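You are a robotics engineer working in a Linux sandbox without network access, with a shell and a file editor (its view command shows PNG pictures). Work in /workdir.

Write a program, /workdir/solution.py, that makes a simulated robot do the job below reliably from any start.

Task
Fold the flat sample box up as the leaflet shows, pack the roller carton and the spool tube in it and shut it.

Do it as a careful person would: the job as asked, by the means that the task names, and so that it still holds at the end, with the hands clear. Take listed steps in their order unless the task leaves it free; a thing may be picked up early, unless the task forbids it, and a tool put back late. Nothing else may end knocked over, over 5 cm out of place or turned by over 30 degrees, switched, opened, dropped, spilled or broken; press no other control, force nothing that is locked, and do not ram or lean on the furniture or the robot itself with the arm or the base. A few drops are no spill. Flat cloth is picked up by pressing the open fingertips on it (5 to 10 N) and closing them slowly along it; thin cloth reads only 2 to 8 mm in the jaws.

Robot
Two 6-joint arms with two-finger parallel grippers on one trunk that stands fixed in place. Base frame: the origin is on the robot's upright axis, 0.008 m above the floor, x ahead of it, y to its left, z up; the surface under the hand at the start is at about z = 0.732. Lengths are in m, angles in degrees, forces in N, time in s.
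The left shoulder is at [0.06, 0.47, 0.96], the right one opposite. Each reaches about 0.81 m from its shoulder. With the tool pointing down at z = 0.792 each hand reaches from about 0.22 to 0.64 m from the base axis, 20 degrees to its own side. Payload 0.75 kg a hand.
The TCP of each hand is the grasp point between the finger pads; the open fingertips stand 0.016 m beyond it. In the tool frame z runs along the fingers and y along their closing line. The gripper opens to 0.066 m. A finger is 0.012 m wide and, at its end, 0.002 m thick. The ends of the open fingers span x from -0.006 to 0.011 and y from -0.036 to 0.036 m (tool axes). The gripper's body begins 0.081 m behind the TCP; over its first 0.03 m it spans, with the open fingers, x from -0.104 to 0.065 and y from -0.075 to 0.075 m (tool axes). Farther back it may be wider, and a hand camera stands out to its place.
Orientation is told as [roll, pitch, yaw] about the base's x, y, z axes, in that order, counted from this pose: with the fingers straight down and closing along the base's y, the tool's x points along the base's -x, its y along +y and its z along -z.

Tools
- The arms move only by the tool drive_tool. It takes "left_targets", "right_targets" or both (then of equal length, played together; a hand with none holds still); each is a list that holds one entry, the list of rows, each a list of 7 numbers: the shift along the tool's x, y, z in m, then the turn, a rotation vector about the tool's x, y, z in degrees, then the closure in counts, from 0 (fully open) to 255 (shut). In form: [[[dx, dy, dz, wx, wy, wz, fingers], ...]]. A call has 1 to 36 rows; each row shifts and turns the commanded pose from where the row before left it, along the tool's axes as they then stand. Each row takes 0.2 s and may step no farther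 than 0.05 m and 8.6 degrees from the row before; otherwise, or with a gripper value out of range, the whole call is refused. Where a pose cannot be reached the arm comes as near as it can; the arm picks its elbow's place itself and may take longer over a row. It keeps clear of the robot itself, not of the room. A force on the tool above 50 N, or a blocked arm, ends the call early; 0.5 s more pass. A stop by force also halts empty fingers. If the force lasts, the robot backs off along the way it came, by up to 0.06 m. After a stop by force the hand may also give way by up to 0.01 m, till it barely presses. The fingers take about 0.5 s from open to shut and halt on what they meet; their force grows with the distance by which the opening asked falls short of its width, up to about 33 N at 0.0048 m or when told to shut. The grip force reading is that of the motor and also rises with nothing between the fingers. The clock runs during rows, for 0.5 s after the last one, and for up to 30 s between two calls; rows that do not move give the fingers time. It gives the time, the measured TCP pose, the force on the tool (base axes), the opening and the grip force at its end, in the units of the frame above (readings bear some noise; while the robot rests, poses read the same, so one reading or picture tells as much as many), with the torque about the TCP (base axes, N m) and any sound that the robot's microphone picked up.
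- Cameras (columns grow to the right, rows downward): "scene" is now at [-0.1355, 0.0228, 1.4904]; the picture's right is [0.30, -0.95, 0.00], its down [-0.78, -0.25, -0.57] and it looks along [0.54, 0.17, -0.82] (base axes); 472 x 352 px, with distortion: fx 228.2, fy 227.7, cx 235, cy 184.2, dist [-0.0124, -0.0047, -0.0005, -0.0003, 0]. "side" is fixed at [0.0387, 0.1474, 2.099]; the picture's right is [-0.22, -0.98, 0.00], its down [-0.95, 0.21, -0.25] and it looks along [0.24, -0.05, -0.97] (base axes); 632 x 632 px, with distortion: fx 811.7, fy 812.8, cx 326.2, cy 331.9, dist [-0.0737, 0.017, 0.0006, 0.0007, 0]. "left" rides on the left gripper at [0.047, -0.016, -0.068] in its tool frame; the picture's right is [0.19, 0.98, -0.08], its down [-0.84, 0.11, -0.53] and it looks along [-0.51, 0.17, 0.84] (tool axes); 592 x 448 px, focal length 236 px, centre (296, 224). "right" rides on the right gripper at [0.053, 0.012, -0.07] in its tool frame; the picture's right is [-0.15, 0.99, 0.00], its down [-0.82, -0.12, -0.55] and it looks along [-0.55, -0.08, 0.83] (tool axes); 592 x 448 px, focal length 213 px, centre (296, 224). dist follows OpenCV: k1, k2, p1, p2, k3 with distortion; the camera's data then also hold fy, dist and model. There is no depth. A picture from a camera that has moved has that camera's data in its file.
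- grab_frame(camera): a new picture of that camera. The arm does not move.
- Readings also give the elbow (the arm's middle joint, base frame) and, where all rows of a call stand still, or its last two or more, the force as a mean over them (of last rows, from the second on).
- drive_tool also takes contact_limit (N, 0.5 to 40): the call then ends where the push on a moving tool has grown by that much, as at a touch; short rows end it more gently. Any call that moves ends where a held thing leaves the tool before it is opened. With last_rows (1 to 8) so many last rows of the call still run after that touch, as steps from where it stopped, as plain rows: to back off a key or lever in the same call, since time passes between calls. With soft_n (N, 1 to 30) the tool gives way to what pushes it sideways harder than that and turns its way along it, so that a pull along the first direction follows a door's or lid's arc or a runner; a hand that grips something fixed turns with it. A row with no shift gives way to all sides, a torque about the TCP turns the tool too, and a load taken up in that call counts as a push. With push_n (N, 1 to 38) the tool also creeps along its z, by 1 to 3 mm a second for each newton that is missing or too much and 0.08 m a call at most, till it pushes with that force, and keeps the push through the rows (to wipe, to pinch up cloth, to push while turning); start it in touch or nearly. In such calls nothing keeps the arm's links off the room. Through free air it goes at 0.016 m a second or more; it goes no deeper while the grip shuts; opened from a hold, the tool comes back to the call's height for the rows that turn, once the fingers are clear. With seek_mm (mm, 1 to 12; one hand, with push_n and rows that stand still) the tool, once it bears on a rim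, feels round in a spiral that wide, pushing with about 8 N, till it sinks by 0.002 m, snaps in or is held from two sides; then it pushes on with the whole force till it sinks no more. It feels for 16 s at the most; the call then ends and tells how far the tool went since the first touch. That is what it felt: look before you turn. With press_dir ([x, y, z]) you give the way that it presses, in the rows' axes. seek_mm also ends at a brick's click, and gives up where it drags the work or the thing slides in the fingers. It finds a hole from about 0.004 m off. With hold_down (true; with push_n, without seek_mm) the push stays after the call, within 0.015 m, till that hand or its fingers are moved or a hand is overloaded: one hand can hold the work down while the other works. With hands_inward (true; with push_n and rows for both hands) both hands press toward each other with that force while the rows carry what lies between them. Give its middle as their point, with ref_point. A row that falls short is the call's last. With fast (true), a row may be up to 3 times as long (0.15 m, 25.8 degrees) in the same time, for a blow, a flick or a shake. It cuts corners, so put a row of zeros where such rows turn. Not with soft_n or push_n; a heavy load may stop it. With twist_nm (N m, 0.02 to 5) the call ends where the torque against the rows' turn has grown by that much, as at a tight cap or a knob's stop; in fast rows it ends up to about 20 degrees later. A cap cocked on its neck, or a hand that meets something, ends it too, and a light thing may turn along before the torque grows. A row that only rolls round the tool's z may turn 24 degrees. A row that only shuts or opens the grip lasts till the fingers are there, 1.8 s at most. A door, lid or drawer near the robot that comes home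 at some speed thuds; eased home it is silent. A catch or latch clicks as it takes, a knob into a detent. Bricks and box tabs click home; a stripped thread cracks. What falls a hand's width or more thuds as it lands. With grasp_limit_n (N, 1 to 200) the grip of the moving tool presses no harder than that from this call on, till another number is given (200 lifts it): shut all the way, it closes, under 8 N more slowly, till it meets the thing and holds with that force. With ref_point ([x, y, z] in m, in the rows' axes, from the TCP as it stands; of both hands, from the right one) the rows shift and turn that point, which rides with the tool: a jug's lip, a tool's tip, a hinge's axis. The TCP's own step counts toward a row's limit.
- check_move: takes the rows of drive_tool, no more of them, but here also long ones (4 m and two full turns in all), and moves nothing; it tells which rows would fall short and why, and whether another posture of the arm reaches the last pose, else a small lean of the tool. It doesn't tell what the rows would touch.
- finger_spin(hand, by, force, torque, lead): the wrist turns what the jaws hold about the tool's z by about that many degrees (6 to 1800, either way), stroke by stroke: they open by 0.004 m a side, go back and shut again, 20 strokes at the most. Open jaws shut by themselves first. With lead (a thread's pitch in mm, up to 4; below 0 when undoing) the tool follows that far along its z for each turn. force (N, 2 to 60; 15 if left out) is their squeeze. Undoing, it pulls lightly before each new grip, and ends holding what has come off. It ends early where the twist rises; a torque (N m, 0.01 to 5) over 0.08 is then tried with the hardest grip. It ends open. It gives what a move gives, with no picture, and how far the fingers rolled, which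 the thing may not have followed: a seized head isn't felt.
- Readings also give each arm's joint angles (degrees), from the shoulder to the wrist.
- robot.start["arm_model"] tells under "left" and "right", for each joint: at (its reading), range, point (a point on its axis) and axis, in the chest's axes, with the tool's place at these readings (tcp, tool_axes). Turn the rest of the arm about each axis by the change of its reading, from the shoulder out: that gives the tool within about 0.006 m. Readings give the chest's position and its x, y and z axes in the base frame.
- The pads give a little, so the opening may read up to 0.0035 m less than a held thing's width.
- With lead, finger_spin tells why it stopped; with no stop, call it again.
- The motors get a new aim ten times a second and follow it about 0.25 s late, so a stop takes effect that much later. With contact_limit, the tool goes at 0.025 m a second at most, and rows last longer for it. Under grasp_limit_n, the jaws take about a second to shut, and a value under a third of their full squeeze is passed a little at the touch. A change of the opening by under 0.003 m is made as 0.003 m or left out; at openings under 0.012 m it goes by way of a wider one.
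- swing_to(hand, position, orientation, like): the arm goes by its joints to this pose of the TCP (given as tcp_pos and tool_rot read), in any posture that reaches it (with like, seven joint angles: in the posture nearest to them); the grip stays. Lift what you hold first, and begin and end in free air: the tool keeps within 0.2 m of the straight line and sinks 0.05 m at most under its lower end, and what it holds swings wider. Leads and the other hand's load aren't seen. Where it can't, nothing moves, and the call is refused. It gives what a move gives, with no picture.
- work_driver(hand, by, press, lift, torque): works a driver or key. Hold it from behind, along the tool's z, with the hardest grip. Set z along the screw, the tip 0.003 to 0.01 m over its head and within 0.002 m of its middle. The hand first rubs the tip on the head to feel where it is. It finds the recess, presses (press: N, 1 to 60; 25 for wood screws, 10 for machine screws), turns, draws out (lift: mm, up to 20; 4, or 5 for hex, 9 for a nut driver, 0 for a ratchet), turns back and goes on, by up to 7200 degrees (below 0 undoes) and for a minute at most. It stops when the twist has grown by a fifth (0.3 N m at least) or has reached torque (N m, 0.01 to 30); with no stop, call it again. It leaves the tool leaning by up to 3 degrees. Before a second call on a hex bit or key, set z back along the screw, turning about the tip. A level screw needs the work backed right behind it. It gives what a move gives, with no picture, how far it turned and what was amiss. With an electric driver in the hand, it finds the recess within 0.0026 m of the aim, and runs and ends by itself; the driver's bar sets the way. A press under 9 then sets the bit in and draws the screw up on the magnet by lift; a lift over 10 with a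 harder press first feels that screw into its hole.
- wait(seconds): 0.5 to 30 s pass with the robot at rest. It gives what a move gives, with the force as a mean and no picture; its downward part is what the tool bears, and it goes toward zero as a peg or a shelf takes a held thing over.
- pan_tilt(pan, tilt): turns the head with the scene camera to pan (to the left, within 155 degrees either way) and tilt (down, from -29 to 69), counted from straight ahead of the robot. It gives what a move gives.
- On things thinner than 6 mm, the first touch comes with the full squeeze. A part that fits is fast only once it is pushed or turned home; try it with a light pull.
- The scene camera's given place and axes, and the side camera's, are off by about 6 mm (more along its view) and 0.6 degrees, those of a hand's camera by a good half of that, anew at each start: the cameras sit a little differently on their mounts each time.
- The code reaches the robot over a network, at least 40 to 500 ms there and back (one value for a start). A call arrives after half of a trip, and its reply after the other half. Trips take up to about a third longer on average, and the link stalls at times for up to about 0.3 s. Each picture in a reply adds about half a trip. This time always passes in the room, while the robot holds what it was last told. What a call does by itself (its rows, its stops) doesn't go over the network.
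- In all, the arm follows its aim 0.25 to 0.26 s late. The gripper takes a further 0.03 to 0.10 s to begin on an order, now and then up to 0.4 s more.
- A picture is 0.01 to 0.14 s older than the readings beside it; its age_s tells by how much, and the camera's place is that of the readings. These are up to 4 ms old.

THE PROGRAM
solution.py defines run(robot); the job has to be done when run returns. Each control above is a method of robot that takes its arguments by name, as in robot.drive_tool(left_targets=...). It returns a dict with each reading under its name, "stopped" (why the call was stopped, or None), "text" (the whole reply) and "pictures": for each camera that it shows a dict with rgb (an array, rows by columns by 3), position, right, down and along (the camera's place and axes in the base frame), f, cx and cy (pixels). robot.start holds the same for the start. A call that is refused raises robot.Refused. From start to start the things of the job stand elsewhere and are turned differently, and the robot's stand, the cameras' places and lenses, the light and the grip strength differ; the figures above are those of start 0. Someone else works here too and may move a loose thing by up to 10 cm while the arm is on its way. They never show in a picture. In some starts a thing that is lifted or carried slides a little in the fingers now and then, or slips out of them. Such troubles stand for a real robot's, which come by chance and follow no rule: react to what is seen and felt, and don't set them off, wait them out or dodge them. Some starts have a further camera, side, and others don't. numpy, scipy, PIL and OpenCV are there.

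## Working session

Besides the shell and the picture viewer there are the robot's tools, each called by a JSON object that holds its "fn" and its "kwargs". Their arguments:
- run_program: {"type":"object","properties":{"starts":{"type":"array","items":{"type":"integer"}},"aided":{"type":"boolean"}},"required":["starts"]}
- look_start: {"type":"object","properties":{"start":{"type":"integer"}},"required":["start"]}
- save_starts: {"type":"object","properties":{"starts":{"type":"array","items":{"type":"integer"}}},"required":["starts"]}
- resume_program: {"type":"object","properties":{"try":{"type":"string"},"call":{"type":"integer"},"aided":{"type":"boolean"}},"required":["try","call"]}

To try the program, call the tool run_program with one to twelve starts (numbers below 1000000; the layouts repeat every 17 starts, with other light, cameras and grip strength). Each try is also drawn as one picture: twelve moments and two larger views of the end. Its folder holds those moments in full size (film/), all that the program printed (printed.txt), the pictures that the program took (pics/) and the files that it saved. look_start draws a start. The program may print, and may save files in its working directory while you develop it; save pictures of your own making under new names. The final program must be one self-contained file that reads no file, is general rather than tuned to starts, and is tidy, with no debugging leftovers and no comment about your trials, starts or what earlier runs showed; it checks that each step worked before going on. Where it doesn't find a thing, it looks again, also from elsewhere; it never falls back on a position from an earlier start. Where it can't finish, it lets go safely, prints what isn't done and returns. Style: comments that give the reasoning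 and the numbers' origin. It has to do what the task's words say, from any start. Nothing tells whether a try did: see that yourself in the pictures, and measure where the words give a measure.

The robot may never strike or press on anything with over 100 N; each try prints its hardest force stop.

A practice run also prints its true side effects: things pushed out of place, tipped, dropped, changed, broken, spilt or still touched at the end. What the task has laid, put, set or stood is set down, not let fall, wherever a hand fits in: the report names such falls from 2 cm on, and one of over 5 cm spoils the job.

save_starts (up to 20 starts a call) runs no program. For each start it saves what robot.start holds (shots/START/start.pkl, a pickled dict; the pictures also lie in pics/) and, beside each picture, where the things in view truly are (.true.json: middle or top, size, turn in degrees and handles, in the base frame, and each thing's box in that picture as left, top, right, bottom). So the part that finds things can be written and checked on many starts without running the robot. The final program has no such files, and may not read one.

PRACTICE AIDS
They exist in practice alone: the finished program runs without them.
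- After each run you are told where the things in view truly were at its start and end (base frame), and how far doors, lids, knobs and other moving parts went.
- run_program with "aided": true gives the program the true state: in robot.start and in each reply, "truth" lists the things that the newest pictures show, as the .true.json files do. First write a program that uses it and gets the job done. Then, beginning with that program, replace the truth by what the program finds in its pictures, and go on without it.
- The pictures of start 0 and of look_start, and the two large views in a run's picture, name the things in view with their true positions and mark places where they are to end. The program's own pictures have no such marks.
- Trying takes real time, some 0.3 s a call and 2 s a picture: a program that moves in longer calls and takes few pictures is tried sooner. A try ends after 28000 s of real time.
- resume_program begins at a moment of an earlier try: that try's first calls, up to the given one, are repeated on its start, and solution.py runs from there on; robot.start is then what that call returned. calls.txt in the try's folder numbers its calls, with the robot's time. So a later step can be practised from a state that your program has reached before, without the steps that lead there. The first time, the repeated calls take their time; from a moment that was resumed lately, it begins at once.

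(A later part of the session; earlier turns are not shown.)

```bash
cd /workdir && sed -n 262,303p src/f_fold.py; cat src/g_pack.py
```

```text
        def pose(flip, grip, frames, opening=SHUT):
            """A light pull along the lid keeps that straight."""
            return on_panel(frames[panel], (*grip[:2], 0), aimed(rz(grip[2] * DEG) @ EX, flip * EZ),
                            opening).but(push=-4 * hangs_on(panel, "lid") * frames["lid"][0][:, 1])

        def astride(flip, grip, stand, back):
            axes = pose(flip, grip, shape(stand, 0)).axes
            return Pose(pose(flip, grip, self.shape()).tip - back * axes[:, 2], axes, 0.03)

        def path(_, flip, grip, stand):
            shapes = [shape(stand, share) for share in np.linspace(0, 1, 6)]
            return [(astride(flip, grip, stand, 0.04), self.shape())] + [(pose(flip, grip, s, CARD), s) for s in shapes]

        def dislike(_, flip, grip, stand):
            return 0.08 * stands.index(stand)
        options, holder = list(itertools.product([hand], FLIPS, grips, stands)), other(hand)
        way = self.arrange("bend the " + panel, x, options, path, (panel,), dislike)
        if self.aim(holder).push.any():
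            if self.safest(options, path, (panel,), [self.aim(holder)], dislike, self.risk(hand, path(*way), (panel,)) + 0.7)[0] is None:
                self.withdraw(holder, 0.07)
        if not self.aim(holder).push.any():
            down = self.holding_down(holder, places, path(*way))
            self.take_turn(holder)
            self.travel(holder, down().back(0.06))
            self.look(holder)
            self.bear_down(holder, down(), newtons)
        _, *hold, stand = self.choose("bend the " + panel, options, path, (panel,), [self.aim(holder)], dislike)
        self.travel(hand, astride(*hold, stand, 0.04))
        self.look(hand)
        self.move(0.05, **{hand: astride(*hold, stand, 0)})
        self.pinch(hand, pose(*hold, shape(stand, 0)).but())
        self.move(0.06, **{hand: [pose(*hold, shape(stand, share)) for share in np.linspace(0, 1, 13)[1:]]})
        # A crease that is bent back comes forward again by 12 degrees at most.
        eased = {c: (b, a or np.clip(self.est.angle(c), KEEPS * b, b + 12)) for c, (a, b) in stand.items()}
        eased[panel] = (degrees, max(KEEPS * degrees + 3, self.est.angle(panel)))
        for crease, (_, rest) in eased.items():
            if "side" not in crease:
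                self.est.expect(crease, rest - 2, 8 if crease == panel else 5)
        self.call("wait", seconds=6)
        self.move(0.06, **{hand: [pose(*hold, self.shape(**{c: a + k * (b - a) for c, (a, b) in eased.items()}))
                                  for k in np.linspace(0.2, 1, 5)]})
        self.withdraw(hand, opening=0.024)


# ---------------------------------------------------------------- packing and shutting

def outside(frames, panel, x, y):
    """A point (mm, as on the flat blank) of a panel's outer face, and the way out from it."""
    R, t = frames[panel]
    return t + R @ [x * MM, y * MM, -CARD / 2], -R[:, 2]


def spanning(first, second, flip, roll):
    """The pose with one fingertip on each of two faces. The fingers point as far down as they
    can, and are then rolled about the line between their tips."""
    closing = unit(second[0] - first[0])
    along = rot(roll * DEG * closing) @ unit(closing * closing[2] - EZ)
    # A finger's end is 10 mm wide, so one corner touches before its middle does.
    a, b = (p + n * 5 * MM * abs(n @ np.cross(closing, along)) for p, n in (first, second))
    closing = unit(b - a)
    axes = aimed(along - closing * (along @ closing), flip * closing)
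    return Pose((a + b) / 2 - 3.4 * MM * axes[:, 0], axes, np.linalg.norm(b - a))


class Job(Folder):

    def carry(self, name, goals, height, lift):
        """Takes an item across its width and sets it down at the best of these places."""
        width = ITEMS[name][1]

        def pose(flip, lean, tilt, along, place, level, opening=min(width + 0.024, OPEN)):
            above = 6 + 5 * abs(math.sin(lean * DEG)) + opening / MM / 3 * abs(math.sin(tilt * DEG))
            return on_panel((rz(place[2]), np.array([*place[:2], level])), (along, 0, above),
                            rx(tilt * DEG) @ ry(lean * DEG) @ aimed(-EZ, flip * EY), opening)

        def path(grip, goal):
            ends = pose(*grip, *self.items[name]), pose(*grip, goal, height, width + 0.01)
            return [ends[0], *(ends[0].toward(ends[1], k).but(lift * EZ) for k in np.linspace(0, 1, 4)), ends[1]]

        def awkward(flip, lean, tilt, along):
            return abs(lean) / 200 + abs(tilt) * width + abs(along) / 100
        for _ in range(4):
            frames, planned = self.est.frames(), self.items[name][0]
            grips = {h: sorted((self.risk(h, [(pose(*g, *self.items[name]), frames)], (name, "bottom"), (), 2.5) + awkward(*g), g)
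                               for g in itertools.product(FLIPS, (0, -15, 15, -30, 30, -37, 37, -45, 45), (0, -12, 12, -22, 22), (0, -22, 22)))
                     for h in HANDS}
            ways = [(h, g, k, turn) for h in HANDS for cost, g in grips[h][:20] if cost < 2.5
                    for k in range(len(goals)) for turn in (0, math.pi)]
            hand, grip, k, turn = self.choose(
                "carry the " + name, ways, lambda _, g, k, turn: [(p, frames) for p in path(g, goals[k] + [0, 0, turn])],
                (name, "bottom"), dislike=lambda _, g, k, turn: awkward(*g) + k / 40)
            self.take_turn(hand)
            self.travel(hand, pose(*grip, *self.items[name]).back(0.09))
            if self.still_there(name, hand, planned):
                self.move(0.06, rest=2, **{hand: pose(*grip, *self.items[name]).but(0.028 * EZ)})
                if self.still_there(name, hand, planned):
                    break
        else:
            raise Stuck("the " + name + " is not where it was")
        first, *rest = path(grip, goals[k] + [0, 0, turn])
        self.move(0.04, rest=1, **{hand: [first.but(0.024 * EZ), first]})
        # Light card, so a light grip: 8 N carries it with a wide margin.
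        self.move(0.05, rest=8, grasp_limit_n=8, **{hand: first.but(opening=SHUT)})
        try:
            for leg, speed in ((rest[:1], 0.05), (rest[1:-1], 0.1), (rest[-1:], 0.05)):
                if abs(self.est.opening[hand] - width) > 0.007:
                    raise Stuck("the " + name + " is not in the fingers")
                self.move(speed, rest=1, go_on=0, **{hand: [p.but(opening=SHUT) for p in leg]})
        finally:
            self.put_item(name, np.array([*self.tip(hand)[:2], goals[k][2]]))
        self.withdraw(hand, lift + 0.01, width + 0.01)

    def still_there(self, name, hand, planned):
        """Looks at an item from close by; if it has gone, seeks it."""
        if not self.find_item(name, self.view(hand)):
            self.park(hand)
            self.locate(name)
            return False
        change = self.items[name][0] - planned
        change[2] = wrap(2 * change[2]) / 2
        self.put_item(name, planned + change)
        return (abs(change) < [0.02, 0.02, 15 * DEG]).all()

    def set_aside(self, name, zone):
        """Puts an item on a free spot of the bench, outside this outline and in easy reach."""
        edge, place = rim(item_corners(name)[[0, 2, 6, 4]], 6, 0)[0], self.items[name][0]
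        spots = np.mgrid[0.26:0.7:0.02, -0.1:0.6:0.02, 0:math.pi:30 * DEG].reshape(3, -1).T
        points = np.array([placed(edge, spot, self.bench()) for spot in spots])
        second, = set(ITEMS) - {name}
        reach = np.linalg.norm(spots[:, :2] - SHOULDER["left"][:2], axis=1)
        room = np.min([clearance(zone, points), clearance(placed(item_corners(second), *self.items[second]), points),
                       -self.off_bench(points).max(1), points[..., 0].min(1) - 0.2, reach - 0.2,
                       [from_solid(self.obstacles["leaflet"], p).min() - 0.04 for p in points]], 0)
        cost = 10 * np.maximum(0.05 - room, 0) + np.linalg.norm(spots[:, :2] - place[:2], axis=1) + 1.5 * np.maximum(reach - 0.55, 0)
        order = np.argsort(cost)
        self.carry(name, spots[np.r_[order[:16], order[16:256:8]]], self.bench(), 0.032)
        self.locate(name)

    def make_room(self):
        """Moves the items out of the way that the blank will take."""
        self.choose_station()
        # The hand that raises the front needs 60 mm of clear bench before the inner wall's edge.
        needed = np.r_[EDGE_POINT, brick((20, 90), (235,), (0,))]
        zone = np.vstack([placed(EDGE_POINT, self.place(), 0)] + [placed(needed, self.station(x), 0) for x in (NEAR, FAR)])
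        for name in ITEMS:
            if clearance(zone, placed(rim(item_corners(name)[[0, 2, 6, 4]], 6, 0)[0], *self.items[name])) < 0.015:
                self.set_aside(name, zone)

    def first_side(self):
        self.calibrate("right", [(0.32, 15, 0), (0.24, 30, 60)])
        for hand, s in (("right", 1), ("left", -1)):
            self.calibrate(hand, [(0.2, 30, 90 * s), (0.21, 45, -30 * s), (0.21, 15, 150 * s)])
        self.raise_side(2)

    def second_side(self):
        """The blank now lies where the rest is done, so the arms' errors are taken there too."""
        for hand in (self.busy, other(self.busy)):
            s = 1 if hand == "right" else -1
            self.calibrate(hand, [(0.2, 0, -30 * s), (0.2, 15, 90 * s)])
        self.raise_side(1)

    def pack(self, name, y):
        """Lays an item across the box, clear of where the wings and the flap will come down."""
        def packed():
            middle, axes = self.est.box_pose()
            corners = (placed(item_corners(name), *self.items[name]) - middle) @ axes
            return (abs(corners[:, :2] - [0, -2 * MM]) < [0.073, 0.059]).all() and abs(corners[:, 1].mean() - y * MM) < 0.014
        for _ in range(3):
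            middle, axes = self.est.box_pose()
            if not packed():
                try:
                    self.carry(name, [np.array([*(middle + y * MM * axes[:, 1])[:2], self.place()[2]])], self.bench() + CARD, 0.064)
                except Cramped:
                    self.set_aside(name, card_points(self.est.frames()))
            self.inspect(self.busy, 0)
            if not self.find_item(name, self.view(self.busy)):
                self.locate(name)
            if packed():
                return
        raise Stuck("the " + name + " does not lie flat in the box")

    def on_wing(self, s, flip, roll, back, lid, wing, squeeze=0):
        """One fingertip on the lid and the other on a wing, near its free edge."""
        frames = self.shape(back=back, lid=lid, **{"wing+": wing, "wing-": wing})
        pose = spanning(outside(frames, "lid", s * (56 - wing / 4), -222),
                        outside(frames, "wing+" if s > 0 else "wing-", s * 111, -222), flip, s * roll)
        return pose.but(push=frames["bottom"][0] @ [-s * squeeze, 0, 0] + 2.5 * frames["lid"][0][:, 2]), frames

    def tuck_wings(self):
        """The wings meet the sides when the lid is at 44 degrees, and pass inside them only
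        while both are pushed past square. The two hands' pushes cancel, so the box stays put."""
        goal = np.array([MIDWAY, 0, -18 * DEG])
        _, hold, _ = self.take_side(["side-"], ["left"], goal, places=(20,), height=38, back=90, lid=44)
        self.slide("left", goal)
        self.move(0.05, left=hold(90).but(push=press(15)))

        def rise(flip, last_roll):
            back, lid = self.est.angle("back"), self.est.angle("lid")
            stages = [(back, lid)] + [(max(b, back), max(l, lid)) for b, l in ((60, 12), (75, 15), (88, 18), (90, 32), (90, 44))]
            return [self.on_wing(1, flip, np.interp(b + l, (45, 90, 134), (72, 58, last_roll)), b, l, 45) for b, l in stages]
        touched = ("lid", "wing+", "wing-")
        _, *far = self.choose("raise the lid", itertools.product(["right"], FLIPS, (35, 45)),
                              lambda _, *way: rise(*way) + [self.on_wing(1, *way, 90, 62, 100)], touched)
        start = rise(*far)[0][0]
        self.travel("right", start.back(0.025), touched)
        self.look(*HANDS)
        path = [pose for pose, _ in rise(*far)]
        self.est.expect("back", 90, 2)
        self.est.expect("lid", 42, 3)
        self.move(0.05, right=path)
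        self.withdraw("left", 0.07, 0.024)
        _, *near = self.choose("reach the near wing", itertools.product(["left"], FLIPS, (5, -5, 15)),
                               lambda _, *way: [self.on_wing(-1, *way, 90, *s) for s in ((43, 45), (34, 100), (62, 100))],
                               touched, self.on_wing(1, *far, 90, 62, 100)[:1])
        start = self.on_wing(-1, *near, 90, 43, 45)[0]
        self.travel("left", start.back(0.04))
        self.look(*HANDS)

        def together(*stages):
            self.move(0.03, rest=1, right=[self.on_wing(1, *far, 90, *s)[0] for s in stages],
                      left=[self.on_wing(-1, *near, 90, *s)[0] for s in stages])
        together((43, 45), (39, 65, 1), (34, 85, 4), (34, 103, 6), (46, 103, 6), (56, 103, 6))
        if min(self.lag(hand)[2] for hand in HANDS) > 0.007:
            raise Stuck("a wing sits on a side")
        together((62, 98, 5), (62, 70))
        for crease, angle in (("lid", 62), ("wing+", 87), ("wing-", 87)):
            self.est.expect(crease, angle, 3)
        self.withdraw("left")

    def tuck_flap(self):
        """One finger lowers the lid while the other holds the flap past square. The right hand
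        takes that push from behind the back wall."""
        def shape(lid, flap):
            return self.shape(back=90, lid=lid, flap=flap)

        def on_flap(flip, roll, lid, flap, squeeze=0, depth=26):
            frames = shape(lid, flap)
            pose = spanning(outside(frames, "lid", 0, -215), outside(frames, "flap", 0, -260.3 - depth), flip, roll)
            return pose.but(push=frames["bottom"][0] @ [0, -squeeze, -3 - 3 * (lid > 70)])

        def on_top(flip, roll, lid, newtons):
            """The second finger comes down on the front wall, so the lid ends flush with that."""
            frames = shape(lid, 90)
            return spanning(outside(frames, "lid", 0, -235), outside(frames, "lid", 0, -268), flip, roll).but(push=press(newtons))

        def behind(flip, roll, newtons=0):
            frames = self.shape(back=90)
            return spanning(outside(frames, "back", -28, -108), outside(frames, "back", 28, -108),
                            flip, roll).but(push=newtons * frames["bottom"][0][:, 1])
        lid = self.est.angle("lid")
        _, *way = self.choose("tuck the flap in", itertools.product(["left"], FLIPS, (0, -15, 15, -30, 30)),
                              lambda _, *way: [(on_flap(*way, *s), shape(*s)) for s in ((lid, 50), (77, 103))], NAMES,
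                              [self.aim("right")], lambda _, flip, roll: abs(roll) / 200)
        self.travel("left", on_flap(*way, lid, 50).but(0.03 * EZ))
        self.look("left")
        self.require(back=80, lid=54)
        lid = max(self.est.angle("lid"), 62)
        self.move(0.04, left=on_flap(*way, lid, 50))
        self.withdraw("right")
        _, *prop = self.choose("back the box", itertools.product(["right"], FLIPS, (50, 40, 60)),
                               lambda _, *prop: [(behind(*prop), self.shape(back=90))], NAMES, [self.aim("left")])
        self.travel("right", behind(*prop).back(0.03))
        self.look(*HANDS)
        self.move(0.04, right=behind(*prop))
        stages = [(lid, 80, 4), (lid + 1, 103, 7), (70, 103, 7), (77, 101, 7)]
        self.move(0.03, left=[on_flap(*way, *s) for s in stages], right=[behind(*prop, s[2] + 3) for s in stages])
        self.move(0.03, left=[on_flap(*way, 79, 70, 0, 12), on_flap(*way, 80, 0, 0, 12)], right=behind(*prop, 2))
        self.move(0.03, rest=25, left=[on_top(*way, *s) for s in ((82, 4), (86, 6), (90, 8), (90, 16))],
                  right=[behind(*prop, newtons) for newtons in (2, 3, 5, 10)])
        self.est.expect("lid", 90, 6)
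        self.est.expect("flap", 87, 6)
        self.withdraw("right")
        self.withdraw("left")

    def shut(self):
        for name in ITEMS:
            self.obstacles.pop(name, None)       # they lie below the rim, and go where the box goes
        if self.est.angle("back") < 30:
            # Lying so low, it catches under its ears, and a push on the lid would not raise it.
            self.bend_wing(1, 65, [{"back": (None, a), "lid": (None, 0)} for a in (88, 75, 65)])
            self.withdraw("left", 0.08)
        if self.est.angle("back") < 75 or self.est.angle("lid") < 54:
            self.tuck_wings()
        self.tuck_flap()
        self.take_turn("left")
        self.inspect("left", 40)
        self.require(back=82, lid=84, flap=55)

    def let_go(self):
        """Sets down an item that is in the fingers, frees both hands and draws them back."""
        for hand in HANDS:
            pose = Pose(*self.est.hand_pose(hand), self.aim(hand).opening)
            if np.linalg.norm(pose.tip - PARKED[hand].tip) < 0.03:
                continue
            if pose.opening == SHUT and any(np.linalg.norm(pose.tip[:2] - place[:2]) < 0.02 for place, _ in self.items.values()):
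                with contextlib.suppress(Stuck):
                    self.move(0.03, contact_limit=8, **{hand: pose.but((self.bench() + 0.009 - pose.tip[2]) * EZ)})
            with contextlib.suppress(Stuck):
                self.withdraw(hand, 0.07, min(self.est.opening[hand] + 0.024, OPEN))
            self.swing(hand, self.aim(hand).but(max(self.bench() + 0.16 - self.aim(hand).tip[2], 0.02) * EZ))
            self.swing(hand, PARKED[hand])
        for crease in CREASES:
            if self.est.angle(crease) > 5:
                self.est.expect(crease, self.est.angle(crease), 8)

    def steps(self):
        return [("find the things on the bench", self.survey),
                ("clear the room that the blank needs", self.make_room),
                ("fold up the first side", self.first_side),
                ("fold up the second side", self.second_side),
                ("fold in the back ears", lambda: self.fold_ears("back")),
                ("fold in the front ears", lambda: self.fold_ears("front")),
                ("fold up the front wall", self.raise_front),
                ("roll the front wall over into its slots", self.lock_front),
                ("fold up the back wall", self.raise_back),
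                ("fold in the wings and the flap", self.fold_wings),
                ("pack the roller carton", lambda: self.pack("roller carton", 14)),
                ("pack the spool tube", lambda: self.pack("spool tube", -39)),
                ("shut the lid", self.shut)]

    def attempt(self, step, tries=4):
        """Does a step. After a mishap it lets go, looks at how things stand and tries again.
        Gives the last mishap if the step is still not done."""
        mishap = None
        for _ in range(tries):
            try:
                if mishap and self.bench_edges is not None:
                    self.inspect(self.busy)
                return step()
            except (Stuck, self.robot.Refused) as why:
                mishap = str(why)
                with contextlib.suppress(self.robot.Refused):
                    self.let_go()
        return mishap


def run(robot):
    job = Job(robot)
    steps = job.steps()
    for number, (_, step) in enumerate(steps):
        if mishap := job.attempt(step):
            print(f"Stopped: {mishap}. Not done: {'; '.join(name for name, _ in steps[number:])}.")
            return
    job.let_go()
    print("The box is folded, packed and shut.")
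```

```bash
cd /workdir && cat src/c_motion.py src/d_plan.py
```

```text
# ---------------------------------------------------------------- moving

OPEN, SHUT = 0.066, 0.0
HARD = 200               # the grip limit that lifts the limit


class Stuck(Exception):
    """A step that cannot be done, or that has failed."""


class Cramped(Stuck):
    """A move for which there is no room."""


class Pose:
    """Where a hand's fingertips are to be, their opening (None: as before), and the force in N
    with which they are to bear on what they touch."""

    def __init__(self, tip, axes, opening=None, push=(0, 0, 0)):
        self.tip, self.axes = np.array(tip, float), axes
        self.opening, self.push = opening, np.array(push, float)

    def but(self, shift=(0, 0, 0), opening=None, push=(0, 0, 0)):
        return Pose(self.tip + shift, self.axes, self.opening if opening is None else opening, push)

    def back(self, distance):
        return self.but(-distance * self.axes[:, 2])

    def toward(self, other, share):
        return Pose(self.tip + share * (other.tip - self.tip),
                    self.axes @ rot(share * rotvec(self.axes.T @ other.axes)),
                    self.opening + share * (other.opening - self.opening),
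                    self.push + share * (other.push - self.push))


def on_panel(frame, point, axes, opening, finger=0):
    """The pose that puts the middle of one finger's end (+1 or -1; 0: midway between the two)
    at a point of a panel. Point (mm) and tool axes are given as on the flat blank."""
    R, t = frame
    middle = np.array([3.4 * MM, finger * opening / 2, 0])
    return Pose(t + R @ (np.array(point) * MM - axes @ middle), R @ axes, opening)


class Arm:
    """Turns wanted joint angles into commands. A joint with friction stays behind its command
    by a fixed angle, on the side that it came from, so the command is given that much lead."""

    # From readings against commands: the droop and the friction both grow with a joint's load.
    DROOP = np.array([0, 0.87, 0.35, 0.3, 0.3, 0]) * DEG
    LAG = np.array([0.06, 0, 0, 0.1, 0.22, 0.12]) * DEG
    LAG_BY_LOAD = np.array([0, 0.55, 0.35, 0, 0, 0]) * DEG
    STIFFNESS = np.array([130, 450, 400, 40, 100, 20.0])          # N m a radian, from pressing

    def __init__(self, hand, q, pose):
        self.hand, self.aim = hand, pose
        self.restart(q)

    def restart(self, q):
        """A stop makes the measured pose the command, from which the arm then sinks a little."""
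        self.wanted, self.lost = q, True
        self.way = np.clip(3 * weight_torques(self.hand, q), -1, 1) * (self.DROOP > 0)
        self.command = q + self.lead(q)

    def lead(self, q):
        load = weight_torques(self.hand, q)
        return (self.LAG + self.LAG_BY_LOAD * abs(load)) * self.way - self.DROOP * load

    def row(self, q, pose):
        """The drive row that leads to these joint readings."""
        self.way = np.clip(self.way + wrap(q - self.wanted) / (0.1 * DEG), -1, 1)
        p0, R0 = forward(self.hand, self.command)[:2]
        self.aim, self.wanted = pose, q
        self.command = q + self.lead(q) + jacobian(self.hand, q)[:3].T @ pose.push / self.STIFFNESS
        p1, R1 = forward(self.hand, self.command)[:2]
        shift, turn = (p1 - TIP * R1[:, 2]) - (p0 - TIP * R0[:, 2]), rotvec(R0.T @ R1)
        # What a row cannot hold is left to the next one.
        excess = max(np.linalg.norm(shift) / 0.049, np.linalg.norm(turn) / (8.5 * DEG))
        if excess > 1:
            shift, turn = shift / excess, turn / excess
            self.command = inverse(self.hand, p0 + shift + TIP * R0 @ (rot(turn)[:, 2] - EZ), R0 @ rot(turn))
        counts = round(255 * (1 - min(max(pose.opening / OPEN, 0), 1)))
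        return [*map(float, shift @ R0), *map(float, turn / DEG), counts]


class Rig:
    """The robot together with the estimate: moves in true coordinates and takes pictures."""

    def __init__(self, robot):
        self.robot, self.sounds, self.force = robot, [], {}
        self.est = Estimate(robot.start)
        self.arms = {h: Arm(h, self.est.joints[h], Pose(*self.est.hand_pose(h), OPEN)) for h in HANDS}

    def call(self, tool, **arguments):
        reply = getattr(self.robot, tool)(**arguments)
        if "left_tcp_pos" in reply:
            self.sounds.append(reply.get("heard") or "")
            self.force = {hand: np.array(reply.get(hand + "_mean force", reply[hand + "_force"])) for hand in HANDS}
            self.est.take_readings(reply)
        return reply

    def aim(self, hand):
        return self.arms[hand].aim

    def tip(self, hand):
        return self.est.hand_pose(hand)[0]

    def lag(self, hand):
        """How far the fingertips are from where they are to be."""
        return self.tip(hand) - self.aim(hand).tip

    def swing(self, hand, pose):
        """Goes by the joints, which also makes the commanded pose known exactly."""
        arm = self.arms[hand]
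        q = self.est.joints_for(hand, pose.tip, pose.axes)
        tip, R = forward(hand, q)[:2]
        s = 1 if hand == "right" else -1
        like = np.array([s * q[0], q[1], 0, q[2], s * q[3], q[4], s * q[5]]) / DEG + [0, -11.3, 0, 11.3, 0, 0, 0]
        self.call("swing_to", hand=hand, position=(tip - TIP * R[:, 2]).tolist(), like=like.tolist(),
                  orientation=Rotation.from_matrix(R @ DOWN).as_euler("xyz", degrees=True).tolist())
        arm.way = np.sign(wrap(q - arm.wanted))
        arm.aim, arm.wanted, arm.command = pose.but(opening=arm.aim.opening), q, q
        arm.lost = False

    def move(self, speed=0.1, rest=0, **paths):
        """Leads each named hand through its poses (one, or a list), the hands in step, at this
        speed in m/s; then rests for so many rows."""
        options = {k: paths.pop(k) for k in list(paths) if k not in HANDS}
        paths = {h: p if isinstance(p, list) else [p] for h, p in paths.items()}
        steps = {h: [] for h in paths}
        now = {h: self.aim(h) for h in paths}
        for k in range(max(map(len, paths.values()))):
            goal = {h: p[min(k, len(p) - 1)] for h, p in paths.items()}
            goal = {h: Pose(g.tip, g.axes, now[h].opening if g.opening is None else g.opening, g.push)
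                    for h, g in goal.items()}
            count = math.ceil(max(max(np.linalg.norm(goal[h].tip - now[h].tip) / (0.2 * speed),
                                      np.linalg.norm(rotvec(now[h].axes.T @ goal[h].axes))
                                      / min(5.5 * DEG, speed * 2), 0.5) for h in paths))
            for h in paths:
                if now[h].opening == SHUT < goal[h].opening:
                    now[h] = now[h].but(opening=self.est.opening[h], push=now[h].push)
                steps[h] += [now[h].toward(goal[h], (i + 1) / count) for i in range(count)]
            now = goal
        self.drive({h: s + s[-1:] * rest for h, s in steps.items()}, **options)

    def drive(self, steps, go_on=6, **options):
        """Plays the steps. The robot also stops when card that both fingers touched gives way,
        or when a load keeps the hand 3 degrees off its row; that is gone on from so many times."""
        while any(steps.values()):
            rows = {h + "_targets": [[self.arms[h].row(self.est.joints_for(h, p.tip, p.axes), p) for p in s[:36]]]
                    for h, s in steps.items()}
            reply, done = self.call("drive_tool", **rows, **options), 36
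            stopped = reply["stopped"] or next((text for key, text in reply.items() if "out of reach" in key), None)
            if stopped:
                for hand in HANDS:
                    self.arms[hand].restart(self.est.joints[hand])
                row, go_on = re.search(r"row (\d+).*(held thing|short by 0.0 m)", stopped), go_on - 1
                if not row or go_on < 0:
                    for hand in steps:
                        self.arms[hand].aim = Pose(*self.est.hand_pose(hand), self.aim(hand).opening)
                    raise Stuck(stopped)
                count, done = max(map(len, steps.values())), max(int(row[1]) - 2, 0)
                steps = {h: steps.get(h, [self.aim(h)] * count) for h in HANDS}
            steps = {h: s[done:] for h, s in steps.items()}

    def picture(self, camera):
        pic = Picture(camera, self.call("grab_frame", camera=camera)["pictures"][camera])
        self.est.attach(pic)
        return pic


# ---------------------------------------------------------------- keeping clear

def other(hand):
    return HANDS[hand == "left"]


def wires(corners, step=0.02):
    """Points along all edges of a convex body and across its faces."""
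    pairs = {tuple(sorted(p)) for s in ConvexHull(corners).simplices for p in itertools.combinations(s, 2)}
    lines = [np.linspace(corners[a], corners[b], 2 + int(np.linalg.norm(corners[a] - corners[b]) / step))
             for a, b in pairs]
    return np.unique(np.vstack(lines).round(5), axis=0)


@functools.lru_cache(None)
def hand_shape(opening_mm):
    """The parts' planes, where each part's planes begin, and points on the hand above its tips."""
    parts = hand_parts(opening_mm * MM)
    planes = [solid(p) for p in parts]
    points = np.vstack([wires(p, 0.03) for p in parts])
    return np.vstack(planes), np.cumsum([0] + [len(p) for p in planes[:-1]]), points[points[:, 2] < -0.01]


def hand_points(pose):
    return pose.tip + hand_shape(4 * round(pose.opening / (4 * MM)))[2] @ pose.axes.T


def from_hand(pose, points):
    """How far these points are from each part of the hand; the first four are the fingers."""
    planes, firsts, _ = hand_shape(4 * round(pose.opening / (4 * MM)))
    return np.maximum.reduceat(planes[:, :3] @ ((points - pose.tip) @ pose.axes).T + planes[:, 3:], firsts)


def from_solid(planes, points):
    return (points @ planes[:, :3].T + planes[:, 3]).max(1)


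def card_samples():
    x, y = np.mgrid[-130:131:13, -295:176:13].reshape(2, -1) * MM
    panel = np.r_[panel_at(x, y), EDGE_PANEL[::3]]
    points = np.r_[np.c_[x, y, 0 * x], EDGE_POINT[::3]]
    return {name: points[panel == i] for i, name in enumerate(NAMES)}


CARD_POINTS = card_samples()
CARD_PANEL = np.repeat(range(len(NAMES)), [len(CARD_POINTS[name]) for name in NAMES])


def card_points(frames):
    return np.vstack([CARD_POINTS[name] @ frames[name][0].T + frames[name][1] for name in NAMES])


# Out of the other hand's way and of the head camera's view of the bench.
PARKED = {"left": Pose([0.28, 0.46, 0.98], DOWN, OPEN), "right": Pose([0.2, -0.3, 0.98], rz(30 * DEG) @ DOWN, OPEN)}


class Planner(Rig):
    """Chooses among ways of doing a step the one with the most room all round."""

    def __init__(self, robot):
        super().__init__(robot)
        self.obstacles, self.busy = {}, "left"

    def place(self):
        """The box's x, y and yaw."""
        return self.est.x[self.est.at["place"]]

    def bench(self):
        return self.est.box_pose()[0][2] - CARD / 2

    def margins(self, hand, pose, frames, touched, partners):
        """The room left at a pose, in mm or degrees, the cheap checks first."""
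        q = self.est.joints_for(hand, pose.tip, pose.axes, 1)
        wrist = pose.tip - (WRIST_TO_TCP + TIP) * pose.axes[:, 2]
        beyond = np.linalg.norm(wrist - SHOULDER[hand]) - UPPER_ARM - FOREARM
        yield "reach", 2 * (81 - q[1] / DEG) if beyond < 0 else -beyond / MM - 10
        # A nearly straight wrist would need fast rolls of the forearm.
        yield "wrist", min(172 - abs(q[3]) / DEG, 172 - abs(q[5]) / DEG, q[4] / DEG - 10, 124 - q[4] / DEG)
        points = hand_points(pose)
        forearm = np.linspace(wrist, forward(hand, q)[3][2], 7)
        yield "bench", 2 * (points[:, 2].min() - self.bench()) / MM
        # The robot halts of itself 20 mm short of its own body.
        yield "deck", 2 * (min(from_solid(DECK, points).min(), from_solid(DECK, forearm).min() - 0.04) / MM - 20)
        for name, planes in self.obstacles.items():
            if name not in touched:
                yield name, min(from_solid(planes, points).min(), from_solid(planes, forearm).min() - 0.045) / MM
        for partner in partners:
            its_forearm = np.linspace(*forward(other(hand), inverse(other(hand), partner.tip, partner.axes))[3][2:4], 7)
            yield "other hand", min(from_hand(partner, points).min(), from_hand(pose, hand_points(partner)).min(),
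                                    from_hand(partner, forearm).min() - 0.04,
                                    from_hand(pose, its_forearm).min() - 0.04) / MM - 15
        gaps = from_hand(pose, card_points(frames))
        gaps[:4, np.isin(CARD_PANEL, [i for i, name in enumerate(NAMES) if name in touched])] = np.inf
        yield "card", 2 * (gaps.min() - CARD / 2) / MM

    def risk(self, hand, path, touched=(), partners=(), limit=np.inf):
        """Of a path of (pose, frames): 1 where a margin is used up, 0.1 where 18 are left."""
        joints = np.array([inverse(hand, pose.tip, pose.axes) for pose, _ in path])
        if len(path) > 1 and abs(np.diff(joints, axis=0)).max() > 100 * DEG:
            return np.inf
        worst = {}
        for pose, frames in path[-1:] + path[:-1]:
            for name, margin in self.margins(hand, pose, frames, touched, partners):
                worst[name] = max(worst.get(name, 0), math.exp(min(-margin / 8, 20)))
                if sum(worst.values()) > limit:
                    return np.inf
        return sum(worst.values())

    def safest(self, options, path_of, touched, partners, dislike, limit):
        """The option, a tuple that begins with the hand, whose path runs the least risk; and that risk."""
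        best = None
        dislike = dislike or (lambda *option: 0)
        for option in sorted(options, key=lambda o: dislike(*o)):
            extra = dislike(*option)
            if extra >= limit:
                break
            cost = extra + self.risk(option[0], path_of(*option), touched, partners, limit - extra)
            if cost < limit:
                best, limit = option, cost
        return best, limit

    def choose(self, what, options, path_of, touched=(), partners=(), dislike=None, limit=2.5):
        best, _ = self.safest(options, path_of, touched, partners, dislike, limit)
        if best is None:
            raise Cramped("there is no room to " + what)
        return best

    def travel(self, hand, goal, touched=()):
        """Through free air by the joints, over what is in the way or round it."""
        if np.linalg.norm(self.lag(hand)) > 0.015:
            self.arms[hand].aim, self.arms[hand].lost = Pose(*self.est.hand_pose(hand), self.aim(hand).opening), True
        if self.arms[hand].lost:
            self.swing(hand, self.aim(hand).but(0.02 * EZ))
        start, frames = self.aim(hand).but(), self.est.frames()
        goal = goal.but(opening=start.opening if goal.opening is None else goal.opening)

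        def way(up, back, fineness):
            stops = [start] + [p.but(up * EZ + back * unit((SHOULDER[hand] - p.tip) * [0.3, 1, 0]))
                               for p in (start, goal) if up or back] + [goal]
            joints = [self.est.joints_for(hand, p.tip, p.axes) for p in stops]
            poses = []
            for a, b, qa, qb in zip(stops, stops[1:], joints, joints[1:]):
                speeds = np.array([jacobian(hand, q) @ (qb - qa) for q in np.linspace(qa, qb, 4)])
                count = 1 + int(fineness * max(np.linalg.norm(speeds[:, :3], axis=1).max() / 0.035,
                                               np.linalg.norm(speeds[:, 3:], axis=1).max() / (6.5 * DEG),
                                               abs(qb - qa).max() / (12 * DEG)))
                poses += [Pose(*self.est.hand_pose(hand, qa + k * (qb - qa)), a.toward(b, k).opening)
                          for k in np.arange(1, count + 1) / count]
            return poses
        _, up, back = self.choose(
            "move the " + hand + " hand", itertools.product([hand], (0, 0.04, 0.09, 0.15), (0, 0.08, 0.16)),
            lambda _, up, back: [(p, frames) for p in way(up, back, 0.7)], touched, [self.aim(other(hand))],
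            lambda _, up, back: 0.5 * (up + back), 6)
        self.drive({hand: way(up, back, 1) + [goal] * 2})

    def park(self, hand):
        if self.aim(hand).push.any():
            self.withdraw(hand, 0.07)
        if np.linalg.norm(self.aim(hand).tip - PARKED[hand].tip) > 0.01:
            self.travel(hand, PARKED[hand])

    def take_turn(self, hand):
        self.park(other(hand))
        self.busy = hand

    def withdraw(self, hand, distance=0.05, opening=None):
        """Opens the fingers, if an opening is given, and draws them back along themselves."""
        pose = self.aim(hand).but(opening=opening)
        self.move(0.06, grasp_limit_n=HARD, **{hand: [pose] * 3 + [pose.back(distance)]})
```

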